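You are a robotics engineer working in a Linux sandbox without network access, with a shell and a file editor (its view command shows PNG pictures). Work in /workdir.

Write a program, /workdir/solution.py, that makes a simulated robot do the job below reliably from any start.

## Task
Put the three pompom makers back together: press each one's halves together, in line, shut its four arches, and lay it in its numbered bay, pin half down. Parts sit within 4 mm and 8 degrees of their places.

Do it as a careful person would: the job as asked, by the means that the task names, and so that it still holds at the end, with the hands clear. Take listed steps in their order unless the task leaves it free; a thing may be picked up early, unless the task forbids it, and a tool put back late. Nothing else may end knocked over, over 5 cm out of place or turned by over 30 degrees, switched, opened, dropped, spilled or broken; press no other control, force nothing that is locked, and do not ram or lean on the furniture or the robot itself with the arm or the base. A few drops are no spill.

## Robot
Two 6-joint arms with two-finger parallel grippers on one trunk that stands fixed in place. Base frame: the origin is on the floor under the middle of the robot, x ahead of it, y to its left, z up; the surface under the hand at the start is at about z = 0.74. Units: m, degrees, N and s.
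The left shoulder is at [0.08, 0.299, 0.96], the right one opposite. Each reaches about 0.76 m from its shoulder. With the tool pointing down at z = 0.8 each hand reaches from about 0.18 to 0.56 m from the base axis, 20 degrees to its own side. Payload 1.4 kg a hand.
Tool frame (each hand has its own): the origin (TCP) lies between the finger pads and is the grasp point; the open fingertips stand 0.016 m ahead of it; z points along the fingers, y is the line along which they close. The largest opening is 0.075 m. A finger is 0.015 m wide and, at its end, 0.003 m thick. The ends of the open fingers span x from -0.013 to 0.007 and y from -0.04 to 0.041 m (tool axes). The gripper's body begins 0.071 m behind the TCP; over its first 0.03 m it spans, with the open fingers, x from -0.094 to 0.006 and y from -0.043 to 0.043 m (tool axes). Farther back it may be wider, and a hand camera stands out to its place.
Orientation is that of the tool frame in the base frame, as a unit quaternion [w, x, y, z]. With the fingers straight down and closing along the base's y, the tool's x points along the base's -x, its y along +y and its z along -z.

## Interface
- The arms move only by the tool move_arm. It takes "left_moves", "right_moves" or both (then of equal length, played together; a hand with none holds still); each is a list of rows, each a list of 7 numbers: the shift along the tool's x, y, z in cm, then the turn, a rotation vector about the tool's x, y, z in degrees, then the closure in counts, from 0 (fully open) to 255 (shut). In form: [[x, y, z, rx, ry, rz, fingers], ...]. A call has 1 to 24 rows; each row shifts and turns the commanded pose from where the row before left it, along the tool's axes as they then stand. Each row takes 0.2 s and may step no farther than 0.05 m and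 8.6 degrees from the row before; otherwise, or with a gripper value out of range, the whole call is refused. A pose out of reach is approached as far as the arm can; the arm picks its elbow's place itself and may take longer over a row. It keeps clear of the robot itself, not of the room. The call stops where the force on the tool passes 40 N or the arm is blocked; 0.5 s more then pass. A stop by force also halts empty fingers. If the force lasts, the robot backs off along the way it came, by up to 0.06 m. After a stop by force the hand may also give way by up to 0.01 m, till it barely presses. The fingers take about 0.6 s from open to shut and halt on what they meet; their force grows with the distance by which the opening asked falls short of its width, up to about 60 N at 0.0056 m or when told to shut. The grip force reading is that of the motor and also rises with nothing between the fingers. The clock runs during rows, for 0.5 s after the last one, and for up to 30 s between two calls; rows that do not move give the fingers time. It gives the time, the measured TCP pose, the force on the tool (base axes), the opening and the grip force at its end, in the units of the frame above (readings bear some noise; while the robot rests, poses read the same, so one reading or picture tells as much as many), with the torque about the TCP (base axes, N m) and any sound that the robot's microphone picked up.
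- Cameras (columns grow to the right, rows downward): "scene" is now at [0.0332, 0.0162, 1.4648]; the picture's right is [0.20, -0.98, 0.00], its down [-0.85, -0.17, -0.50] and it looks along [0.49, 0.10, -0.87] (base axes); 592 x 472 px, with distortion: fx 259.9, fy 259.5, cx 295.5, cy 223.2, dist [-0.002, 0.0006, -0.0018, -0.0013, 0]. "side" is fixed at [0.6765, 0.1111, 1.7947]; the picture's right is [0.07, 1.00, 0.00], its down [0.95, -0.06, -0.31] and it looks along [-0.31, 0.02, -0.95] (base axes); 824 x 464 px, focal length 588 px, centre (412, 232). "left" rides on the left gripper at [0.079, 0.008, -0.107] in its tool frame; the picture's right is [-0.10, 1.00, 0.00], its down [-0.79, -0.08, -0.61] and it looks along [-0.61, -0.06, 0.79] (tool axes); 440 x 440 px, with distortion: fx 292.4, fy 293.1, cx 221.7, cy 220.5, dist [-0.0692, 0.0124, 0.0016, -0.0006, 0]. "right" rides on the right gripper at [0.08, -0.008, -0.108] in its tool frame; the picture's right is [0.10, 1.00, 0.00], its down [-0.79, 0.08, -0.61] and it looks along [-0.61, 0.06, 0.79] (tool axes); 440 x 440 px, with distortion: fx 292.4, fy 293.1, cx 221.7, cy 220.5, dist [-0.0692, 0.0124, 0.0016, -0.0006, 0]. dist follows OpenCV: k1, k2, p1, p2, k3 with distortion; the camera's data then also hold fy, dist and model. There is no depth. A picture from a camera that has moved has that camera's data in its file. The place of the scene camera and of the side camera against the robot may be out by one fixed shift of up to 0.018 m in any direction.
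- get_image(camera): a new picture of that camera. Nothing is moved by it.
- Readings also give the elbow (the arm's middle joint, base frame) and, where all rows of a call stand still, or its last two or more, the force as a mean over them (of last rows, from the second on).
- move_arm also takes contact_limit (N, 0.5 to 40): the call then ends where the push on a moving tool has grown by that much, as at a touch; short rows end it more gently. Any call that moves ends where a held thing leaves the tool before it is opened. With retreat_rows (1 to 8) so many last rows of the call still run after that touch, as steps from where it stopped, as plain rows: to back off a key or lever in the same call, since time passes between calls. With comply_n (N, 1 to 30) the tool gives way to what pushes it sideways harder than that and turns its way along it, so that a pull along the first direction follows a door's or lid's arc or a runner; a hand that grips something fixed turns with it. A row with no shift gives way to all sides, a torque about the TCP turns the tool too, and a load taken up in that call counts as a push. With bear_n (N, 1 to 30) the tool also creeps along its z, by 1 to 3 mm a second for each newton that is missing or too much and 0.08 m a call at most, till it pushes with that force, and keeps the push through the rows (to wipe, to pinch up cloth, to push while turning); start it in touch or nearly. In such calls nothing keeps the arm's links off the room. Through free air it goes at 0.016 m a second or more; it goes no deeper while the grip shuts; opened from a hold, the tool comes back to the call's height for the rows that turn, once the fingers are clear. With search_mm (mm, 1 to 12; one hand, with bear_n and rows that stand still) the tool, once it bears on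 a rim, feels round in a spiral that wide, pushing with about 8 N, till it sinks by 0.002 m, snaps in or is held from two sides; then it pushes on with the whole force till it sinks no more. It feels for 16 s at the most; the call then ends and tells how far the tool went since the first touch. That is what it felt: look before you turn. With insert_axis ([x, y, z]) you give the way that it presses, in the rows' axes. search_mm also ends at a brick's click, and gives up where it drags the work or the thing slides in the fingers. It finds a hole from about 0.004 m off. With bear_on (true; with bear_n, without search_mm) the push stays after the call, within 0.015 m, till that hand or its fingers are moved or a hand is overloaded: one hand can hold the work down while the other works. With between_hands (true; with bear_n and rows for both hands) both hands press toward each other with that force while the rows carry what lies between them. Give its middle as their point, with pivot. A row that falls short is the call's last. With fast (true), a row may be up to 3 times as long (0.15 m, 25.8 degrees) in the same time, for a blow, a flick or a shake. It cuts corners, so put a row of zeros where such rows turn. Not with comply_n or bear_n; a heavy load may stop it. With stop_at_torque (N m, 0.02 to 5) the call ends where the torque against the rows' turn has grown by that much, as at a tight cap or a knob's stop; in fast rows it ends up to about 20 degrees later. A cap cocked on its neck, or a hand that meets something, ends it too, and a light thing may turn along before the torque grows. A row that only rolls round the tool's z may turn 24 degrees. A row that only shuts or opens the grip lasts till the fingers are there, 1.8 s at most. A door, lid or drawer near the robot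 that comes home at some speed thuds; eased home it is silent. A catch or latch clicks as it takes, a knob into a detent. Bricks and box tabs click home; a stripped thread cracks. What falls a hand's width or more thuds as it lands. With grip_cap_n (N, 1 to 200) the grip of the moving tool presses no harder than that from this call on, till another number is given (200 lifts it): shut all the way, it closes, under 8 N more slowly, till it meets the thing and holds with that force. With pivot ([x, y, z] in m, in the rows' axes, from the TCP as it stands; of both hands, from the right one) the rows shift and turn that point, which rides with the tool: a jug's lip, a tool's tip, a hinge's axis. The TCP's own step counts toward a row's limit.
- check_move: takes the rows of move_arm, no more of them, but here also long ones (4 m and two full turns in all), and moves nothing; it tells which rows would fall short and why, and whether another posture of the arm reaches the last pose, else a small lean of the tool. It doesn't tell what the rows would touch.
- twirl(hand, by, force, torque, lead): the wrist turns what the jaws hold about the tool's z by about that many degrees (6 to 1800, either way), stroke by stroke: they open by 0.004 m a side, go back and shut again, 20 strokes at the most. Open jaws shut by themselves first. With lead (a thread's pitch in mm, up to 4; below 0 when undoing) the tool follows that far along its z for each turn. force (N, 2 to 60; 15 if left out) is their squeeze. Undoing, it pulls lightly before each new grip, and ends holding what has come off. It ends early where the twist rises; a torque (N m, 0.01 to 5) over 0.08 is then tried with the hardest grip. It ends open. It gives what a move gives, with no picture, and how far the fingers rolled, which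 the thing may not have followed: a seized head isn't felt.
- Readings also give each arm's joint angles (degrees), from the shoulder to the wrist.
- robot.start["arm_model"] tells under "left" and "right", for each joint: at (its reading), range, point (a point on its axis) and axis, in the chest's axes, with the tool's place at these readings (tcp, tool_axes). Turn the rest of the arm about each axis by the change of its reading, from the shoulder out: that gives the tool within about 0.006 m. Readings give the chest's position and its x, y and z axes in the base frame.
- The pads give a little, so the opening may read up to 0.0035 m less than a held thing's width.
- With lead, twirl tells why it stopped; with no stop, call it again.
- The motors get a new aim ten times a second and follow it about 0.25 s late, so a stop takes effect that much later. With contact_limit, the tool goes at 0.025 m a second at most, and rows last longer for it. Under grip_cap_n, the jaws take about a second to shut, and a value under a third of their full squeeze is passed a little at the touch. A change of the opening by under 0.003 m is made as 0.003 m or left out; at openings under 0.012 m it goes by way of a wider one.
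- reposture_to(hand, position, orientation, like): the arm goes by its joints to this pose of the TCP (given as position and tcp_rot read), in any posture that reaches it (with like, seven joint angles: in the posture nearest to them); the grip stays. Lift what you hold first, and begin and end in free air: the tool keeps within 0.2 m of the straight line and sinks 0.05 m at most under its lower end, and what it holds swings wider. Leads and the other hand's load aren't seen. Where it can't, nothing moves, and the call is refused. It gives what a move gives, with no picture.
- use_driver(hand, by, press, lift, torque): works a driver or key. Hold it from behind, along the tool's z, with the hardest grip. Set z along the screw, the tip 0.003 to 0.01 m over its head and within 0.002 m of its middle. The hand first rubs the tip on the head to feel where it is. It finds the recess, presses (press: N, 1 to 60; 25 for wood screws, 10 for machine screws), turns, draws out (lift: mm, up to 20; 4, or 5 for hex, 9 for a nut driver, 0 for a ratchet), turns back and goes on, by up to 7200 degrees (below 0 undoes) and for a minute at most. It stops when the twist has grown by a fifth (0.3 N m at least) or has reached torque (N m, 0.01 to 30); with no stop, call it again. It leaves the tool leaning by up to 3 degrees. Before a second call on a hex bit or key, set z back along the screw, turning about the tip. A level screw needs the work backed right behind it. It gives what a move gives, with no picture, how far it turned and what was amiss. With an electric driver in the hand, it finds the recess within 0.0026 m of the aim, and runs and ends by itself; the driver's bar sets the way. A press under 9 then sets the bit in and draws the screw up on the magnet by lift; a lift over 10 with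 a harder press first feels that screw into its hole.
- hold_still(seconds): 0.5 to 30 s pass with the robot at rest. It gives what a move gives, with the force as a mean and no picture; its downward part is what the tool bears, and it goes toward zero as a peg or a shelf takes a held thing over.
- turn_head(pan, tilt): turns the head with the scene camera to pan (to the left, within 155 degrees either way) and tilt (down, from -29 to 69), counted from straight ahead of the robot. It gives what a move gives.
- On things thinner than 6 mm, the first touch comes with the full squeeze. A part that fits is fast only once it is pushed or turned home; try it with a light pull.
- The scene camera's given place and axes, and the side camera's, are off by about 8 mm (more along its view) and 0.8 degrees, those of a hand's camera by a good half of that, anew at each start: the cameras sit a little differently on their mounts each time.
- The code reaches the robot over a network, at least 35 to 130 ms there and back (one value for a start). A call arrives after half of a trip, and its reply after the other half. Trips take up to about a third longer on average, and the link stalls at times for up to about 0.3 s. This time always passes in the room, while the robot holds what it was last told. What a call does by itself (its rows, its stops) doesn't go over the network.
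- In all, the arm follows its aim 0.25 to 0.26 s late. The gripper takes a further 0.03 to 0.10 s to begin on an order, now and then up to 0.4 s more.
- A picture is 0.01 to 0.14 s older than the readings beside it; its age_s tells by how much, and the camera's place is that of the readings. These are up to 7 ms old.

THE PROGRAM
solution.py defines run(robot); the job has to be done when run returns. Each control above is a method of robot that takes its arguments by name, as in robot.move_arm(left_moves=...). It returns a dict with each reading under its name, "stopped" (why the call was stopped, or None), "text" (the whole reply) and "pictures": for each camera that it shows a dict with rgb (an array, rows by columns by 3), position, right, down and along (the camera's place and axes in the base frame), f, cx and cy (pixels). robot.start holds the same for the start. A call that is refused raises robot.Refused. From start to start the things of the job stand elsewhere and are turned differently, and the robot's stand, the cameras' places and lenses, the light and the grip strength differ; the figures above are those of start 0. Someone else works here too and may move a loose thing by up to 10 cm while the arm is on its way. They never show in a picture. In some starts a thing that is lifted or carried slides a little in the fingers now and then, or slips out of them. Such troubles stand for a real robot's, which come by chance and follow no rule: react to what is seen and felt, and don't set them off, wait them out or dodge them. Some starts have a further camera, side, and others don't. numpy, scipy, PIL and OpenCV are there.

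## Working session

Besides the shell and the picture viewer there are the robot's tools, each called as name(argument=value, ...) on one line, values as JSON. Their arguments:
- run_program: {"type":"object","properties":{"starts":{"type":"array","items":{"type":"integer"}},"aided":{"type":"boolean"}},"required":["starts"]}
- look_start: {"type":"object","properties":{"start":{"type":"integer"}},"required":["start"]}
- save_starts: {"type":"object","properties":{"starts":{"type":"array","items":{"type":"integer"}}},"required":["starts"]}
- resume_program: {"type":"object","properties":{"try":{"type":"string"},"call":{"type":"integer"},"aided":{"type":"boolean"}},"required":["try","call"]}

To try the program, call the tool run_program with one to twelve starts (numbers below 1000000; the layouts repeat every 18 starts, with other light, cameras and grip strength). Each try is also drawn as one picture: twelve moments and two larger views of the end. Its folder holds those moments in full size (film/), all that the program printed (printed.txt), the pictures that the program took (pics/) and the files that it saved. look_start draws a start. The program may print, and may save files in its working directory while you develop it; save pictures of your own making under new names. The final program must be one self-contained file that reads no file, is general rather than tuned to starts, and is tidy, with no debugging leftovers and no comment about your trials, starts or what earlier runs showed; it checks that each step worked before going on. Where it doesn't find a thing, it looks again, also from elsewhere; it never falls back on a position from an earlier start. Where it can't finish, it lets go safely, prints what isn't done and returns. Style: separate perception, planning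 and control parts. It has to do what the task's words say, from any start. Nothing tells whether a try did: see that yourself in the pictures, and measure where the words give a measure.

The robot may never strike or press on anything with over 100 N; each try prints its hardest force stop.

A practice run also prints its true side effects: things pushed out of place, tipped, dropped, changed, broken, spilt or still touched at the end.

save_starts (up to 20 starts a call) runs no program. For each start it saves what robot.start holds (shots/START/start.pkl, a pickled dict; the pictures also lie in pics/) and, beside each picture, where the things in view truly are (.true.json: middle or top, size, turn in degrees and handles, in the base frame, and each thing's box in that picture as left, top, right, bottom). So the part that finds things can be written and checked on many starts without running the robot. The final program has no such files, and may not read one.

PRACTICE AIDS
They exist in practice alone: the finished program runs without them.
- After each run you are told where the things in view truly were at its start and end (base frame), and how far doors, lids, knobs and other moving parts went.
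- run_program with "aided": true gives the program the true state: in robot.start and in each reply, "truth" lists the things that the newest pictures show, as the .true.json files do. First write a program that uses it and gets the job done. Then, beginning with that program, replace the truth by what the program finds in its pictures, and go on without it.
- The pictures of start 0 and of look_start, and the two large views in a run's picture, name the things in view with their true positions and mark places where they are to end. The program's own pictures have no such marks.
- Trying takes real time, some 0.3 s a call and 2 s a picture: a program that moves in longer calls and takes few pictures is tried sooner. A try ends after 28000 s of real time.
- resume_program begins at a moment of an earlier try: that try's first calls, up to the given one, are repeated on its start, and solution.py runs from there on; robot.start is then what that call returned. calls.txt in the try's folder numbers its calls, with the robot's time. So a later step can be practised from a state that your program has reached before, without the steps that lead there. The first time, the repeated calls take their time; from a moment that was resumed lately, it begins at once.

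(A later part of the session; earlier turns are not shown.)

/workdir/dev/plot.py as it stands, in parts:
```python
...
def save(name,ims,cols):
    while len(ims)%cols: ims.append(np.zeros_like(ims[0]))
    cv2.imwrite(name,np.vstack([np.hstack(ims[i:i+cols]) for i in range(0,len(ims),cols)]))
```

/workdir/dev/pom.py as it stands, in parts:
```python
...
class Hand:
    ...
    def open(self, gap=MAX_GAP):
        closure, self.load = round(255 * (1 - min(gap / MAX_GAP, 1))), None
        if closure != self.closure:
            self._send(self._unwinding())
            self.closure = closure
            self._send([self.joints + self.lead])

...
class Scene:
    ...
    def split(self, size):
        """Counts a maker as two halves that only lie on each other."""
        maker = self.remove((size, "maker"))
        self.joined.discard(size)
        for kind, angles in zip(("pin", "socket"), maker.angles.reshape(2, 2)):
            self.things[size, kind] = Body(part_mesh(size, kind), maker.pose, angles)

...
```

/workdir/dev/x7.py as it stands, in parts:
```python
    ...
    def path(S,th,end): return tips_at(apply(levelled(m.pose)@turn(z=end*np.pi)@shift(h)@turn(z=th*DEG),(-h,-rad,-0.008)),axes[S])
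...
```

run_program(starts=[1112,1113,1114,1115,1116,1121])

```text
start 1112: the program ran to its end; ended at 1191 s after 625 calls; force stops 0; side effects: none; picture: runs/057_start1112/film.png
truly, at the start (base frame, m): pin half middle [0.452, 0.174, 0.762], turned -129.0 degrees; pin half middle [0.581, 0.377, 0.762], turned 11.0 degrees; pin half middle [0.521, 0.282, 0.762], turned 6.0 degrees; socket half middle [0.534, -0.423, 0.757], turned 93.0 degrees; socket half middle [0.571, -0.153, 0.757], turned -172.0 degrees; socket half middle [0.582, -0.245, 0.757], turned -169.0 degrees; white first upper arch middle [0.532, -0.368, 0.759], turned to 166.0 degrees (shut 0.0, open 180.0); white second upper arch middle [0.538, -0.477, 0.749], turned to 171.0 degrees (shut 0.0, open 180.0); blue first upper arch middle [0.508, -0.263, 0.754], turned to 170.0 degrees (shut 0.0, open 180.0); blue second lower arch middle [0.446, 0.271, 0.761], turned to 170.0 degrees (shut 0.0, open 180.0); teal second lower arch middle [0.517, 0.363, 0.76], turned to 169.0 degrees (shut 0.0, open 180.0); teal first upper arch middle [0.506, -0.163, 0.754], turned to 168.0 degrees (shut 0.0, open 180.0); white second lower arch middle [0.487, 0.217, 0.76], turned to 168.0 degrees (shut 0.0, open 180.0); pompom kit box middle [0.444, -0.759, 0.758], turned 3.0 degrees; white first lower arch middle [0.418, 0.131, 0.76], turned to 172.0 degrees (shut 0.0, open 180.0); blue first lower arch middle [0.596, 0.292, 0.761], turned to 168.0 degrees (shut 0.0, open 180.0)
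truly, at the end (base frame, m): pin half middle [0.641, 0.091, 0.77], turned 1.0 degrees; pin half middle [0.641, 0.027, 0.77], turned -1.0 degrees; pin half middle [0.641, -0.045, 0.77], turned -2.0 degrees; socket half middle [0.641, 0.091, 0.782], turned -178.0 degrees; socket half middle [0.641, 0.027, 0.782], turned 179.0 degrees; socket half middle [0.641, -0.045, 0.782], turned 179.0 degrees; pompom kit box middle [0.444, -0.759, 0.758], turned 3.0 degrees
truly, parts that move: white first upper arch turns from 0 (shut) to 180 (open) degrees: 166 at the start, -0 to 166 on the way, 0 at the end; white second upper arch turns from 0 (shut) to 180 (open) degrees: 171 at the start, -0 to 171.1 on the way, 0 at the end; blue first upper arch turns from 0 (shut) to 180 (open) degrees: 170 at the start, 0 to 170 on the way, 0 at the end; blue second lower arch turns from 0 (shut) to 180 (open) degrees: 170 at the start, -0 to 170 on the way, 0 at the end; teal second lower arch turns from 0 (shut) to 180 (open) degrees: 169 at the start, -0 to 169 on the way, 0 at the end; teal first upper arch turns from 0 (shut) to 180 (open) degrees: 168 at the start, -0 to 168 on the way, 0 at the end; white second lower arch turns from 0 (shut) to 180 (open) degrees: 168 at the start, -0 to 168 on the way, 0 at the end; white first lower arch turns from 0 (shut) to 180 (open) degrees: 172 at the start, -0 to 172 on the way, 0 at the end
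Looking again, because the 38 mm maker is not over the holder.
Looking again, because the 38 mm maker is not in the fingers as it should be.
The 38 mm maker lies shut in its bay.
The 48 mm maker lies shut in its bay.
The 58 mm maker lies shut in its bay.

start 1113: the program ran to its end; ended at 1094 s after 566 calls; force stops 0; side effects: none; picture: runs/057_start1113/film.png
truly, at the start (base frame, m): pin half middle [0.484, 0.021, 0.762], turned 95.0 degrees; pin half middle [0.557, 0.393, 0.762], turned 154.0 degrees; pin half middle [0.504, 0.277, 0.762], turned -162.0 degrees; socket half middle [0.54, -0.458, 0.757], turned 162.0 degrees; socket half middle [0.49, -0.221, 0.757], turned 16.0 degrees; socket half middle [0.521, -0.288, 0.757], turned 4.0 degrees; teal first lower arch middle [0.497, 0.42, 0.76], turned to 170.0 degrees (shut 0.0, open 180.0); white first upper arch middle [0.488, -0.44, 0.754], turned to 166.0 degrees (shut 0.0, open 180.0); blue second upper arch middle [0.446, -0.296, 0.754], turned to 169.0 degrees (shut 0.0, open 180.0); blue first lower arch middle [0.433, 0.251, 0.761], turned to 168.0 degrees (shut 0.0, open 180.0); teal second upper arch middle [0.428, -0.241, 0.754], turned to 170.0 degrees (shut 0.0, open 180.0); white second upper arch middle [0.593, -0.474, 0.754], turned to 171.0 degrees (shut 0.0, open 180.0); blue second lower arch middle [0.575, 0.304, 0.761], turned to 170.0 degrees (shut 0.0, open 180.0); teal second lower arch middle [0.616, 0.366, 0.76], turned to 169.0 degrees (shut 0.0, open 180.0); blue first upper arch middle [0.596, -0.28, 0.754], turned to 170.0 degrees (shut 0.0, open 180.0); teal first upper arch middle [0.553, -0.202, 0.754], turned to 168.0 degrees (shut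 0.0, open 180.0)
truly, at the end (base frame, m): pin half middle [0.641, 0.041, 0.77], turned -179.0 degrees; pin half middle [0.64, -0.021, 0.77], turned 178.0 degrees; pin half middle [0.638, -0.097, 0.77], turned 0.0 degrees; socket half middle [0.641, 0.041, 0.782], turned -179.0 degrees; socket half middle [0.64, -0.021, 0.782], turned -1.0 degrees; socket half middle [0.638, -0.097, 0.782], turned 0.0 degrees
truly, parts that move: teal first lower arch turns from 0 (shut) to 180 (open) degrees: 170 at the start, -0 to 170.1 on the way, 0 at the end; white first upper arch turns from 0 (shut) to 180 (open) degrees: 166 at the start, -0 to 166 on the way, 0 at the end; blue second upper arch turns from 0 (shut) to 180 (open) degrees: 169 at the start, -0 to 169 on the way, 0 at the end; blue first lower arch turns from 0 (shut) to 180 (open) degrees: 168 at the start, -0 to 168 on the way, 0 at the end; teal second upper arch turns from 0 (shut) to 180 (open) degrees: 170 at the start, -0 to 170 on the way, 0 at the end; white second upper arch turns from 0 (shut) to 180 (open) degrees: 171 at the start, -0 to 171 on the way, 0 at the end; blue second lower arch turns from 0 (shut) to 180 (open) degrees: 170 at the start, -0 to 170 on the way, 0 at the end; teal second lower arch turns from 0 (shut) to 180 (open) degrees: 169 at the start, 0 to 169 on the way, 0 at the end
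Looking again, because the 38 mm maker is not where it was.
Looking again, because the 58 mm socket half is not where it was.
The 38 mm maker lies shut in its bay.
The 48 mm maker lies shut in its bay.
The 58 mm maker lies shut in its bay.

start 1114: the program ran to its end; ended at 954 s after 506 calls; force stops 0; side effects: none; picture: runs/057_start1114/film.png
truly, at the start (base frame, m): pin half middle [0.357, 0.108, 0.762], turned -23.0 degrees; pin half middle [0.381, 0.517, 0.761], turned -148.0 degrees; pin half middle [0.393, 0.231, 0.762], turned -174.0 degrees; socket half middle [0.484, -0.33, 0.757], turned -163.0 degrees; socket half middle [0.338, -0.089, 0.757], turned -121.0 degrees; socket half middle [0.483, -0.232, 0.757], turned 17.0 degrees; blue first lower arch middle [0.318, 0.221, 0.761], turned to 168.0 degrees (shut 0.0, open 180.0); white second lower arch middle [0.306, 0.129, 0.76], turned to 168.0 degrees (shut 0.0, open 180.0); white first upper arch middle [0.431, -0.345, 0.754], turned to 166.0 degrees (shut 0.0, open 180.0); blue second upper arch middle [0.411, -0.256, 0.754], turned to 169.0 degrees (shut 0.0, open 180.0); white first lower arch middle [0.408, 0.088, 0.76], turned to 172.0 degrees (shut 0.0, open 180.0); blue second lower arch middle [0.468, 0.242, 0.761], turned to 170.0 degrees (shut 0.0, open 180.0); work board middle [0.436, 0.07, 0.744], turned -90.0 degrees; white second upper arch middle [0.536, -0.313, 0.754], turned to 171.0 degrees (shut 0.0, open 180.0); teal first upper arch middle [0.305, -0.145, 0.754], turned to 168.0 degrees (shut 0.0, open 180.0); teal second upper arch middle [0.37, -0.032, 0.754], turned to 170.0 degrees (shut 0.0, open 180.0)
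truly, at the end (base frame, m): pin half middle [0.54, 0.142, 0.77], turned 0.0 degrees; pin half middle [0.54, 0.077, 0.77], turned -1.0 degrees; pin half middle [0.539, 0.003, 0.77], turned 179.0 degrees; socket half middle [0.54, 0.142, 0.782], turned 180.0 degrees; socket half middle [0.54, 0.077, 0.782], turned 0.0 degrees; socket half middle [0.539, 0.003, 0.782], turned -1.0 degrees; pompom kit box middle [0.344, -0.709, 0.758], turned 3.0 degrees
truly, parts that move: blue first lower arch turns from 0 (shut) to 180 (open) degrees: 168 at the start, -0 to 168 on the way, 0 at the end; white second lower arch turns from 0 (shut) to 180 (open) degrees: 168 at the start, -0 to 168 on the way, 0 at the end; white first upper arch turns from 0 (shut) to 180 (open) degrees: 166 at the start, -0 to 166 on the way, 0 at the end; blue second upper arch turns from 0 (shut) to 180 (open) degrees: 169 at the start, -0 to 169.3 on the way, 0 at the end; white first lower arch turns from 0 (shut) to 180 (open) degrees: 172 at the start, 0 to 172 on the way, 0 at the end; blue second lower arch turns from 0 (shut) to 180 (open) degrees: 170 at the start, -0 to 170 on the way, 0 at the end; white second upper arch turns from 0 (shut) to 180 (open) degrees: 171 at the start, -0 to 171 on the way, 0 at the end; teal first upper arch turns from 0 (shut) to 180 (open) degrees: 168 at the start, -0 to 168 on the way, 0 at the end
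The 38 mm maker lies shut in its bay.
The 48 mm maker lies shut in its bay.
The 58 mm maker lies shut in its bay.

start 1115: the program ran to its end; ended at 1077 s after 559 calls; force stops 0; side effects: none; picture: runs/057_start1115/film.png
truly, at the start (base frame, m): pin half middle [0.471, -0.031, 0.762], turned 146.0 degrees; pin half middle [0.584, 0.271, 0.762], turned 176.0 degrees; pin half middle [0.521, 0.132, 0.762], turned 6.0 degrees; socket half middle [0.469, -0.532, 0.757], turned -157.0 degrees; socket half middle [0.477, -0.195, 0.757], turned 110.0 degrees; socket half middle [0.538, -0.381, 0.757], turned 36.0 degrees; white first upper arch middle [0.418, -0.553, 0.754], turned to 166.0 degrees (shut 0.0, open 180.0); blue second upper arch middle [0.478, -0.427, 0.754], turned to 169.0 degrees (shut 0.0, open 180.0); white second upper arch middle [0.519, -0.509, 0.754], turned to 171.0 degrees (shut 0.0, open 180.0); teal first lower arch middle [0.519, 0.274, 0.76], turned to 170.0 degrees (shut 0.0, open 180.0); teal second upper arch middle [0.502, -0.256, 0.754], turned to 170.0 degrees (shut 0.0, open 180.0); blue second lower arch middle [0.446, 0.121, 0.761], turned to 170.0 degrees (shut 0.0, open 180.0); blue first upper arch middle [0.598, -0.334, 0.754], turned to 170.0 degrees (shut 0.0, open 180.0)
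truly, at the end (base frame, m): pin half middle [0.641, -0.057, 0.77], turned 178.0 degrees; pin half middle [0.639, -0.121, 0.77], turned 176.0 degrees; pin half middle [0.64, -0.197, 0.77], turned 179.0 degrees; socket half middle [0.641, -0.057, 0.782], turned -2.0 degrees; socket half middle [0.639, -0.121, 0.782], turned 176.0 degrees; socket half middle [0.64, -0.197, 0.782], turned 179.0 degrees
truly, parts that move: white first upper arch turns from 0 (shut) to 180 (open) degrees: 166 at the start, -0 to 166 on the way, 0 at the end; blue second upper arch turns from 0 (shut) to 180 (open) degrees: 169 at the start, -0 to 169 on the way, 0 at the end; white second upper arch turns from 0 (shut) to 180 (open) degrees: 171 at the start, -0 to 171 on the way, 0 at the end; teal first lower arch turns from 0 (shut) to 180 (open) degrees: 170 at the start, -0 to 170 on the way, 0 at the end; teal second upper arch turns from 0 (shut) to 180 (open) degrees: 170 at the start, -0 to 170 on the way, 0 at the end; blue second lower arch turns from 0 (shut) to 180 (open) degrees: 170 at the start, 0 to 170 on the way, -0 at the end; blue first upper arch turns from 0 (shut) to 180 (open) degrees: 170 at the start, -0 to 170.1 on the way, 0 at the end; white first lower arch turns from 0 (shut) to 180 (open) degrees: 172 at the start, -0 to 172.1 on the way, 0 at the end
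Looking again, because the holder is not where it was.
The 38 mm maker lies shut in its bay.
The 48 mm maker lies shut in its bay.
The 58 mm maker lies shut in its bay.

start 1116: the program ran to its end; ended at 1200 s after 602 calls; force stops 0; side effects: none; picture: runs/057_start1116/film.png
truly, at the start (base frame, m): pin half middle [0.386, 0.203, 0.762], turned 8.0 degrees; pin half middle [0.441, 0.498, 0.762], turned -133.0 degrees; pin half middle [0.45, 0.344, 0.762], turned -1.0 degrees; socket half middle [0.346, -0.232, 0.757], turned 98.0 degrees; socket half middle [0.332, 0.008, 0.757], turned -83.0 degrees; socket half middle [0.477, -0.17, 0.757], turned -42.0 degrees; teal first upper arch middle [0.341, -0.057, 0.754], turned to 168.0 degrees (shut 0.0, open 180.0); teal second upper arch middle [0.322, 0.073, 0.754], turned to 170.0 degrees (shut 0.0, open 180.0); white first upper arch middle [0.339, -0.177, 0.754], turned to 166.0 degrees (shut 0.0, open 180.0); blue second upper arch middle [0.419, -0.121, 0.754], turned to 169.0 degrees (shut 0.0, open 180.0); work board middle [0.436, 0.07, 0.744], turned -90.0 degrees; teal first lower arch middle [0.397, 0.449, 0.76], turned to 170.0 degrees (shut 0.0, open 180.0); white second lower arch middle [0.331, 0.196, 0.76], turned to 168.0 degrees (shut 0.0, open 180.0); blue second lower arch middle [0.374, 0.343, 0.761], turned to 170.0 degrees (shut 0.0, open 180.0); maker holder middle [0.53, 0.067, 0.759], turned -90.0 degrees; white second upper arch middle [0.355, -0.286, 0.754], turned to 171.0 degrees (shut 0.0, open 180.0)
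truly, at the end (base frame, m): pin half middle [0.539, 0.141, 0.77], turned -1.0 degrees; pin half middle [0.538, 0.078, 0.77], turned 0.0 degrees; pin half middle [0.54, 0.002, 0.77], turned 0.0 degrees; socket half middle [0.539, 0.141, 0.782], turned 180.0 degrees; socket half middle [0.538, 0.078, 0.782], turned 0.0 degrees; socket half middle [0.54, 0.002, 0.782], turned -1.0 degrees; pompom kit box middle [0.344, -0.709, 0.758], turned 3.0 degrees
truly, parts that move: teal first upper arch turns from 0 (shut) to 180 (open) degrees: 168 at the start, -0 to 168.4 on the way, 0 at the end; teal second upper arch turns from 0 (shut) to 180 (open) degrees: 170 at the start, -0 to 170.3 on the way, 0 at the end; white first upper arch turns from 0 (shut) to 180 (open) degrees: 166 at the start, -0 to 166 on the way, 0 at the end; blue second upper arch turns from 0 (shut) to 180 (open) degrees: 169 at the start, 0 to 169 on the way, 0 at the end; teal first lower arch turns from 0 (shut) to 180 (open) degrees: 170 at the start, -0 to 170.1 on the way, 0 at the end; white second lower arch turns from 0 (shut) to 180 (open) degrees: 168 at the start, -0 to 168 on the way, 0 at the end; blue second lower arch turns from 0 (shut) to 180 (open) degrees: 170 at the start, -0 to 170 on the way, 0 at the end; white second upper arch turns from 0 (shut) to 180 (open) degrees: 171 at the start, -0 to 171 on the way, 0 at the end
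Looking again, because the 38 mm pin half is not where it was.
The 38 mm maker lies shut in its bay.
The 48 mm maker lies shut in its bay.
The 58 mm maker lies shut in its bay.

start 1121: the program ran to its end; ended at 992 s after 527 calls; force stops 0; side effects: none; picture: runs/057_start1121/film.png
truly, at the start (base frame, m): pin half middle [0.283, 0.133, 0.762], turned 125.0 degrees; pin half middle [0.38, 0.453, 0.762], turned 154.0 degrees; pin half middle [0.416, 0.329, 0.762], turned -16.0 degrees; socket half middle [0.444, -0.372, 0.757], turned 157.0 degrees; socket half middle [0.405, -0.15, 0.757], turned -10.0 degrees; socket half middle [0.34, -0.259, 0.757], turned 177.0 degrees; white first upper arch middle [0.394, -0.35, 0.754], turned to 166.0 degrees (shut 0.0, open 180.0); blue second lower arch middle [0.342, 0.347, 0.761], turned to 170.0 degrees (shut 0.0, open 180.0); white first lower arch middle [0.25, 0.177, 0.76], turned to 172.0 degrees (shut 0.0, open 180.0); blue first upper arch middle [0.264, -0.258, 0.754], turned to 170.0 degrees (shut 0.0, open 180.0); blue second upper arch middle [0.416, -0.261, 0.754], turned to 169.0 degrees (shut 0.0, open 180.0); white second lower arch middle [0.315, 0.088, 0.76], turned to 168.0 degrees (shut 0.0, open 180.0); white second upper arch middle [0.495, -0.392, 0.754], turned to 171.0 degrees (shut 0.0, open 180.0); blue first lower arch middle [0.489, 0.31, 0.761], turned to 168.0 degrees (shut 0.0, open 180.0); teal second lower arch middle [0.439, 0.426, 0.76], turned to 169.0 degrees (shut 0.0, open 180.0); teal first lower arch middle [0.32, 0.48, 0.76], turned to 170.0 degrees (shut 0.0, open 180.0)
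truly, at the end (base frame, m): pin half middle [0.491, 0.09, 0.77], turned 178.0 degrees; pin half middle [0.489, 0.029, 0.77], turned 179.0 degrees; pin half middle [0.49, -0.045, 0.77], turned 1.0 degrees; socket half middle [0.491, 0.09, 0.782], turned 0.0 degrees; socket half middle [0.489, 0.029, 0.782], turned -1.0 degrees; socket half middle [0.49, -0.045, 0.782], turned -180.0 degrees; pompom kit box middle [0.294, -0.759, 0.758], turned 3.0 degrees
truly, parts that move: white first upper arch turns from 0 (shut) to 180 (open) degrees: 166 at the start, -0 to 166 on the way, 0 at the end; blue second lower arch turns from 0 (shut) to 180 (open) degrees: 170 at the start, -0 to 170 on the way, 0 at the end; white first lower arch turns from 0 (shut) to 180 (open) degrees: 172 at the start, -0 to 172 on the way, 0 at the end; blue first upper arch turns from 0 (shut) to 180 (open) degrees: 170 at the start, -0 to 170.5 on the way, 0 at the end; blue second upper arch turns from 0 (shut) to 180 (open) degrees: 169 at the start, -0 to 169 on the way, 0 at the end; white second lower arch turns from 0 (shut) to 180 (open) degrees: 168 at the start, -0 to 168 on the way, 0 at the end; white second upper arch turns from 0 (shut) to 180 (open) degrees: 171 at the start, -0 to 173.6 on the way, 0 at the end; blue first lower arch turns from 0 (shut) to 180 (open) degrees: 168 at the start, -0 to 168 on the way, 0 at the end
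The 38 mm maker lies shut in its bay.
The 48 mm maker lies shut in its bay.
The 58 mm maker lies shut in its bay.
```

View /workdir/runs/057_start1112/film.png

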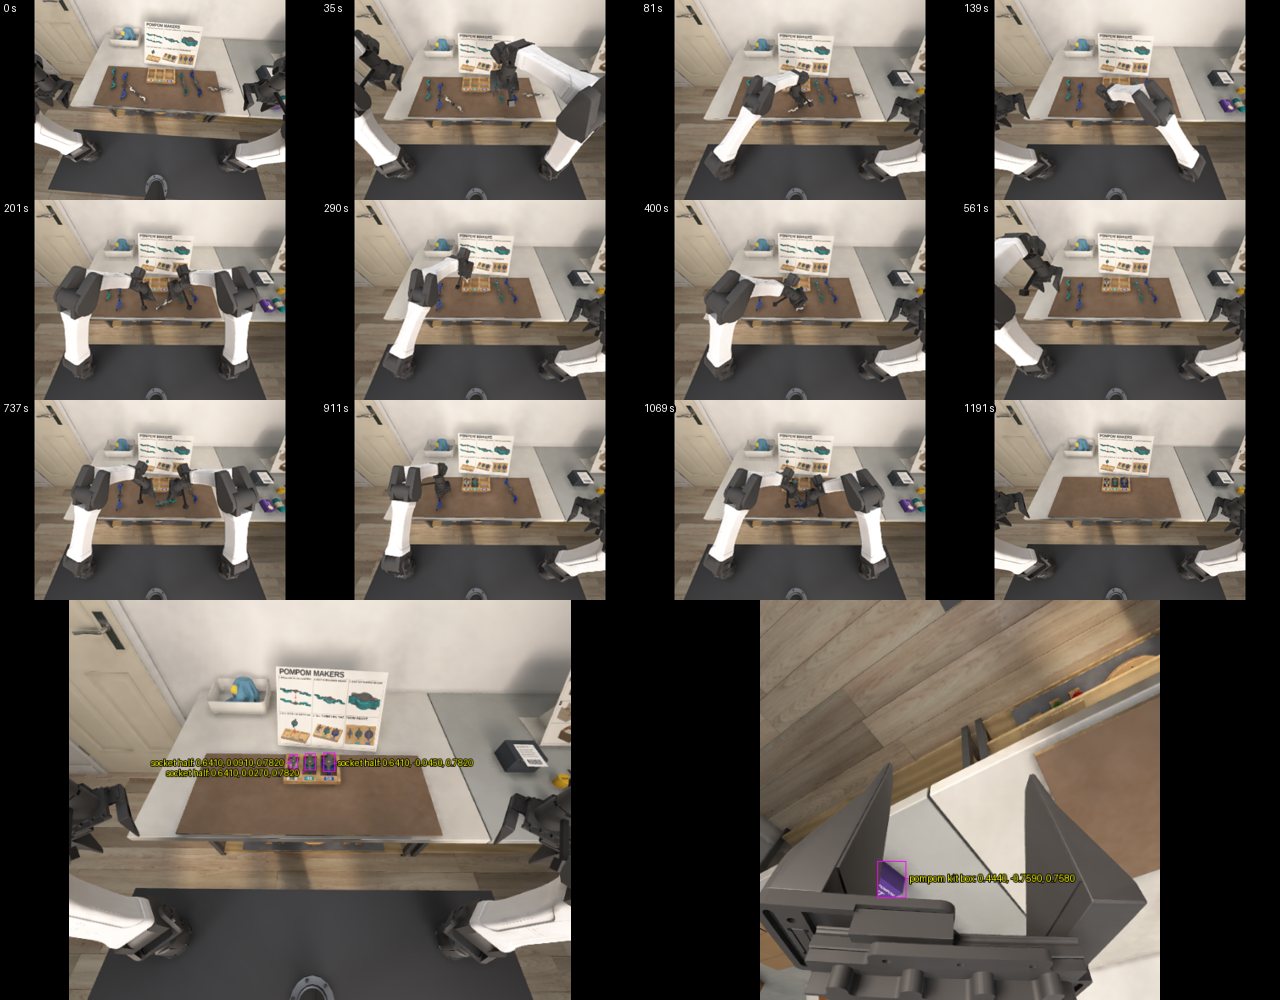

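```bash
cd /workdir; ls runs/057_start1112; ls runs/057_start1112/pics | wc -l; head -5 runs/057_start1112/calls.txt | cut -c1-300; grep -n "is not over\|not in the fingers" -B22 -A6 solution.py | cut -c1-170
```

```text
calls.txt
film
film.png
pics
printed.txt
solution.py
296
1 0.1 s get_image
2 3.0 s move_arm
3 3.1 s get_image
4 4.9 s turn_head
5 5.0 s get_image
1893-        guesses, freedoms = list(group.values()), [freedom(body, reach, reach / 3, 0.04, swing=swing) for body in group.values()]
1894-        if hand.load:
1895-            guesses.append(hand.carried)
1896-            freedoms.append(freedom_in_grip(hand.carried))
1897-        fits = best_fits(view, guesses, freedoms, [WIDE_BY_COLOUR, NEAR_BY_SHADE] + [FAR_BY_COLOUR] * (len(group) == 1))
1898-        if len(fits) == 1 and name != HOLDER:
1899-            others = np.concatenate([body.faces() for other, body in self.things.items() if other != name])
1900-            fits = [ColourEvidence(view, name[0], others).corrected(fits[0])]
1901-        change = fits[0].body.change_from(guesses[0])
1902-        if not convincing(fits[0], name) or np.linalg.norm(change[:2]) > 0.025 or abs(change[5]) > 20 * DEG:
1903-            self.calibration.forget(name)
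1904-            raise Setback(f"the {title(name)} is not where it was")
1905-        if hand.load and convincing(fits[-1], hand.load.name):
1906-            hand.load.body = fits[-1].body.at(inverse(hand.pose) @ fits[-1].body.pose)
1907-        self.note(*reversed([Sighting(other, view, fit) for other, fit in zip(group, fits)]))
1908-        return self.things[name]
1909-
1910-    def see_load(self, hand):
1911-        """Measures how the part sits in the fingers."""
1912-        view, freedoms = self.look(hand), [freedom_in_grip(hand.carried, 5 * MM)]
1913-        fit, = best_fits(view, [hand.carried], freedoms, (NEAR_BY_SHADE, NEAR_BY_COLOUR, WIDE_BY_COLOUR))
1914-        if not convincing(fit, hand.load.name, tracked=True):
1915:            raise Setback(f"the {title(hand.load.name)} is not in the fingers as it should be")
1916-        hand.load.body = fit.body.at(inverse(hand.pose) @ fit.body.pose)
1917-
1918-    def still_lies(self, hand, pin):
1919-        """Whether the pin half shows on the board, beside where it would hang if it had come along with the socket half."""
1920-        view, guess = self.look(hand), self.things[pin]
1921-        view.usable *= view.clear_of_fingers * (1 - view.silhouette(joined(pin[0], guess, hand.carried).faces(), 9))
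1922-        try:
1923-            fit, = fit_bodies(view, [guess], (), NEAR_BY_SHADE, [freedom(guess, 5 * MM, 2 * MM, 0.02, 0.05, FIRM)])
1924-        except Setback:
1925-            return False
1926-        return convincing(fit, pin)
1927-
1928-    def see_over(self, hand, base):
1929-        """Measures the load and the half-hidden thing close under it in one picture; gives the place of that thing."""
1930-        (view, _), lower = self._look_at(hand, base), self.things[base].at(levelled(self.things[base].pose))
1931-
1932-        def fit_both(stages, slide=0.3 * MM):
1933-            freedoms = [freedom(lower, 3 * MM, 0.4 * MM, 0.005, 0.015, FIRM), freedom_in_grip(hand.carried, slide)]
1934-            return fit_bodies(view, [lower, hand.carried], (), stages, freedoms)
1935-
1936-        # In coarse pixels, the little that shows of the lower thing is easily mistaken for the shadow beside it.
1937-        as_held = max(fit_both(CLOSE_BY_SHADE), fit_both(CLOSEST_BY_SHADE), key=lambda fits: fits[0].agreement)
1938-        after_slide = fit_both(NEAR_BY_SHADE, 4 * MM)
1939-        below, held = after_slide if any(a.agreement > b.agreement + 0.03 for a, b in zip(after_slide, as_held)) else as_held
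1940-        if not (convincing(below, base, tracked=True) and convincing(held, hand.load.name, tracked=True)):
1941:            raise Setback(f"the {title(hand.load.name)} is not over the {title(base)}")
1942-        hand.load.body = held.body.at(inverse(hand.pose) @ held.body.pose)
1943-        return levelled(below.body.pose)
1944-
1945-
1946-# =============================================================================================
1947-# The job
```

```bash
cd /workdir; awk '$2>270 && $2<480' runs/057_start1112/calls.txt | awk '{printf "%s:%s:%s  ", $1,$2,substr($4,1,4)}'; echo; ls runs/057_start1112/pics | grep png | sed -n 30,70p | tr '\n' ' '
```

```text
144:271.1:move  145:271.2:get_  146:274.4:move  147:275.6:move  148:276.9:move  149:278.7:move  150:280.4:move  151:280.5:get_  152:285.0:move  153:285.0:get_  154:290.5:move  155:292.0:move  156:292.1:get_  157:297.1:move  158:301.8:move  159:304.7:move  160:305.9:move  161:306.8:move  162:308.6:move  163:309.7:move  164:310.5:move  165:315.8:move  166:316.8:move  167:317.7:move  168:323.1:move  169:324.7:move  170:324.7:get_  171:329.1:move  172:329.1:get_  173:333.2:move  174:333.2:get_  175:335.5:move  176:335.6:get_  177:341.0:move  178:342.9:move  179:343.0:get_  180:348.0:move  181:348.0:get_  182:351.9:move  183:351.9:get_  184:354.4:move  185:354.4:get_  186:359.8:move  187:365.2:move  188:366.6:move  189:366.6:get_  190:368.6:move  191:368.7:get_  192:370.9:move  193:372.1:move  194:372.9:move  195:373.6:move  196:374.8:move  197:377.1:move  198:378.1:move  199:379.8:move  200:387.2:move  201:389.5:move  202:394.9:move  203:394.9:get_  204:396.9:move  205:396.9:get_  206:400.2:move  207:401.3:move  208:402.7:move  209:403.4:move  210:404.2:move  211:405.9:move  212:407.3:move  213:407.4:get_  214:410.3:move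  215:411.5:move  216:414.6:move  217:415.8:move  218:416.8:move  219:418.5:move  220:419.5:move  221:424.8:move  222:425.8:move  223:426.7:move  224:432.1:move  225:433.9:move  226:433.9:get_  227:438.7:move  228:438.8:get_  229:442.7:move  230:442.8:get_  231:445.0:move  232:445.1:get_  233:450.6:move  234:452.5:move  235:452.6:get_  236:457.6:move  237:457.7:get_  238:461.5:move  239:461.5:get_  240:463.6:move  241:463.6:get_  242:468.7:move  243:474.1:move  244:475.8:move  245:475.9:get_  246:478.0:move  247:478.1:get_  
113_right.png 118_right.png 123_left.png 151_right.png 155_right.png 158_right.png 172_left.png 174_left.png 181_left.png 183_left.png 187_left.png 203_left.png 205_left.png 207_left.png 209_left.png 213_right.png 215_right.png 217_right.png 219_right.png 224_right.png 226_right.png 239_left.png 241_left.png 250_left.png 264_left.png 266_left.png 268_left.png 270_left.png 274_right.png 276_right.png 278_right.png 280_right.png 285_right.png 287_right.png 299_left.png 301_left.png 308_left.png 310_left.png 313_left.png 316_left.png 322_left.png 
```

```bash
cd /workdir; ls runs/057_start1112/pics | grep png | sort -n | tr '\n' ' '; cat runs/057_start1112/printed.txt
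```

```text
000_left.png 000_right.png 000_scene.png 000_side.png 001_left.png 003_right.png 005_scene.png 009_left.png 012_left.png 014_left.png 017_left.png 021_right.png 024_right.png 026_right.png 029_right.png 033_left.png 035_left.png 050_left.png 052_left.png 061_left.png 068_right.png 070_right.png 083_right.png 086_right.png 088_right.png 094_right.png 096_right.png 102_right.png 103_right.png 113_right.png 118_right.png 123_left.png 151_right.png 155_right.png 158_right.png 172_left.png 174_left.png 181_left.png 183_left.png 187_left.png 203_left.png 205_left.png 207_left.png 209_left.png 213_right.png 215_right.png 217_right.png 219_right.png 224_right.png 226_right.png 239_left.png 241_left.png 250_left.png 264_left.png 266_left.png 268_left.png 270_left.png 274_right.png 276_right.png 278_right.png 280_right.png 285_right.png 287_right.png 299_left.png 301_left.png 308_left.png 310_left.png 313_left.png 316_left.png 322_left.png 324_left.png 326_left.png 329_left.png 331_left.png 335_right.png 337_right.png 339_right.png 341_right.png 345_left.png 347_left.png 360_left.png 362_left.png 371_left.png 375_right.png 377_right.png 388_right.png 391_right.png 393_right.png 398_right.png 399_right.png 407_right.png 412_right.png 416_left.png 443_right.png 447_right.png 450_right.png 464_left.png 466_left.png 476_left.png 479_left.png 482_left.png 487_left.png 492_left.png 498_left.png 500_left.png 503_left.png 505_left.png 507_left.png 511_right.png 513_right.png 515_right.png 517_right.png 520_left.png 522_left.png 530_left.png 532_left.png 539_left.png 543_right.png 545_right.png 555_right.png 558_right.png 560_right.png 565_right.png 568_right.png 572_right.png 577_right.png 578_right.png 586_right.png 591_right.png 595_left.png 621_right.png 625_right.png 627_right.png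 634_right.png 636_right.png 646_right.png 648_right.png 652_right.png 655_right.png 661_right.png 663_right.png 665_right.png 667_right.png 669_right.png 673_left.png 675_left.png 677_left.png 679_left.png Looking again, because the 38 mm maker is not over the holder.
Looking again, because the 38 mm maker is not in the fingers as it should be.
The 38 mm maker lies shut in its bay.
The 48 mm maker lies shut in its bay.
The 58 mm maker lies shut in its bay.
```

```bash
cd /workdir; cat > dev/sheet.py <<'E'
import sys, glob, os
from PIL import Image, ImageDraw
run, a, b = sys.argv[1], int(sys.argv[2]), int(sys.argv[3])
calls=[l.split() for l in open(f'runs/{run}/calls.txt')]
gets=[(int(c[0]),c[1]) for c in calls if c[3]=='get_image']
pics=sorted([p for p in glob.glob(f'runs/{run}/pics/*.png') if not os.path.basename(p).startswith('000')])
print(len(gets),len(pics))
sel=[(g,p) for g,p in zip(gets,pics) if a<=g[0]<=b]
W=int(sys.argv[4]) if len(sys.argv)>4 else 4
im=Image.new('RGB',(440*W,440*((len(sel)+W-1)//W)))
for i,(g,p) in enumerate(sel):
    t=Image.open(p).convert('RGB').resize((440,440)); ImageDraw.Draw(t).text((4,4),f'{g} {os.path.basename(p)}',fill=(255,255,0))
    im.paste(t,(440*(i%W),440*(i//W)))
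im.save('tmp/sheet.png')
E
python dev/sheet.py 057_start1112 144 232
```

```text
144 144
```

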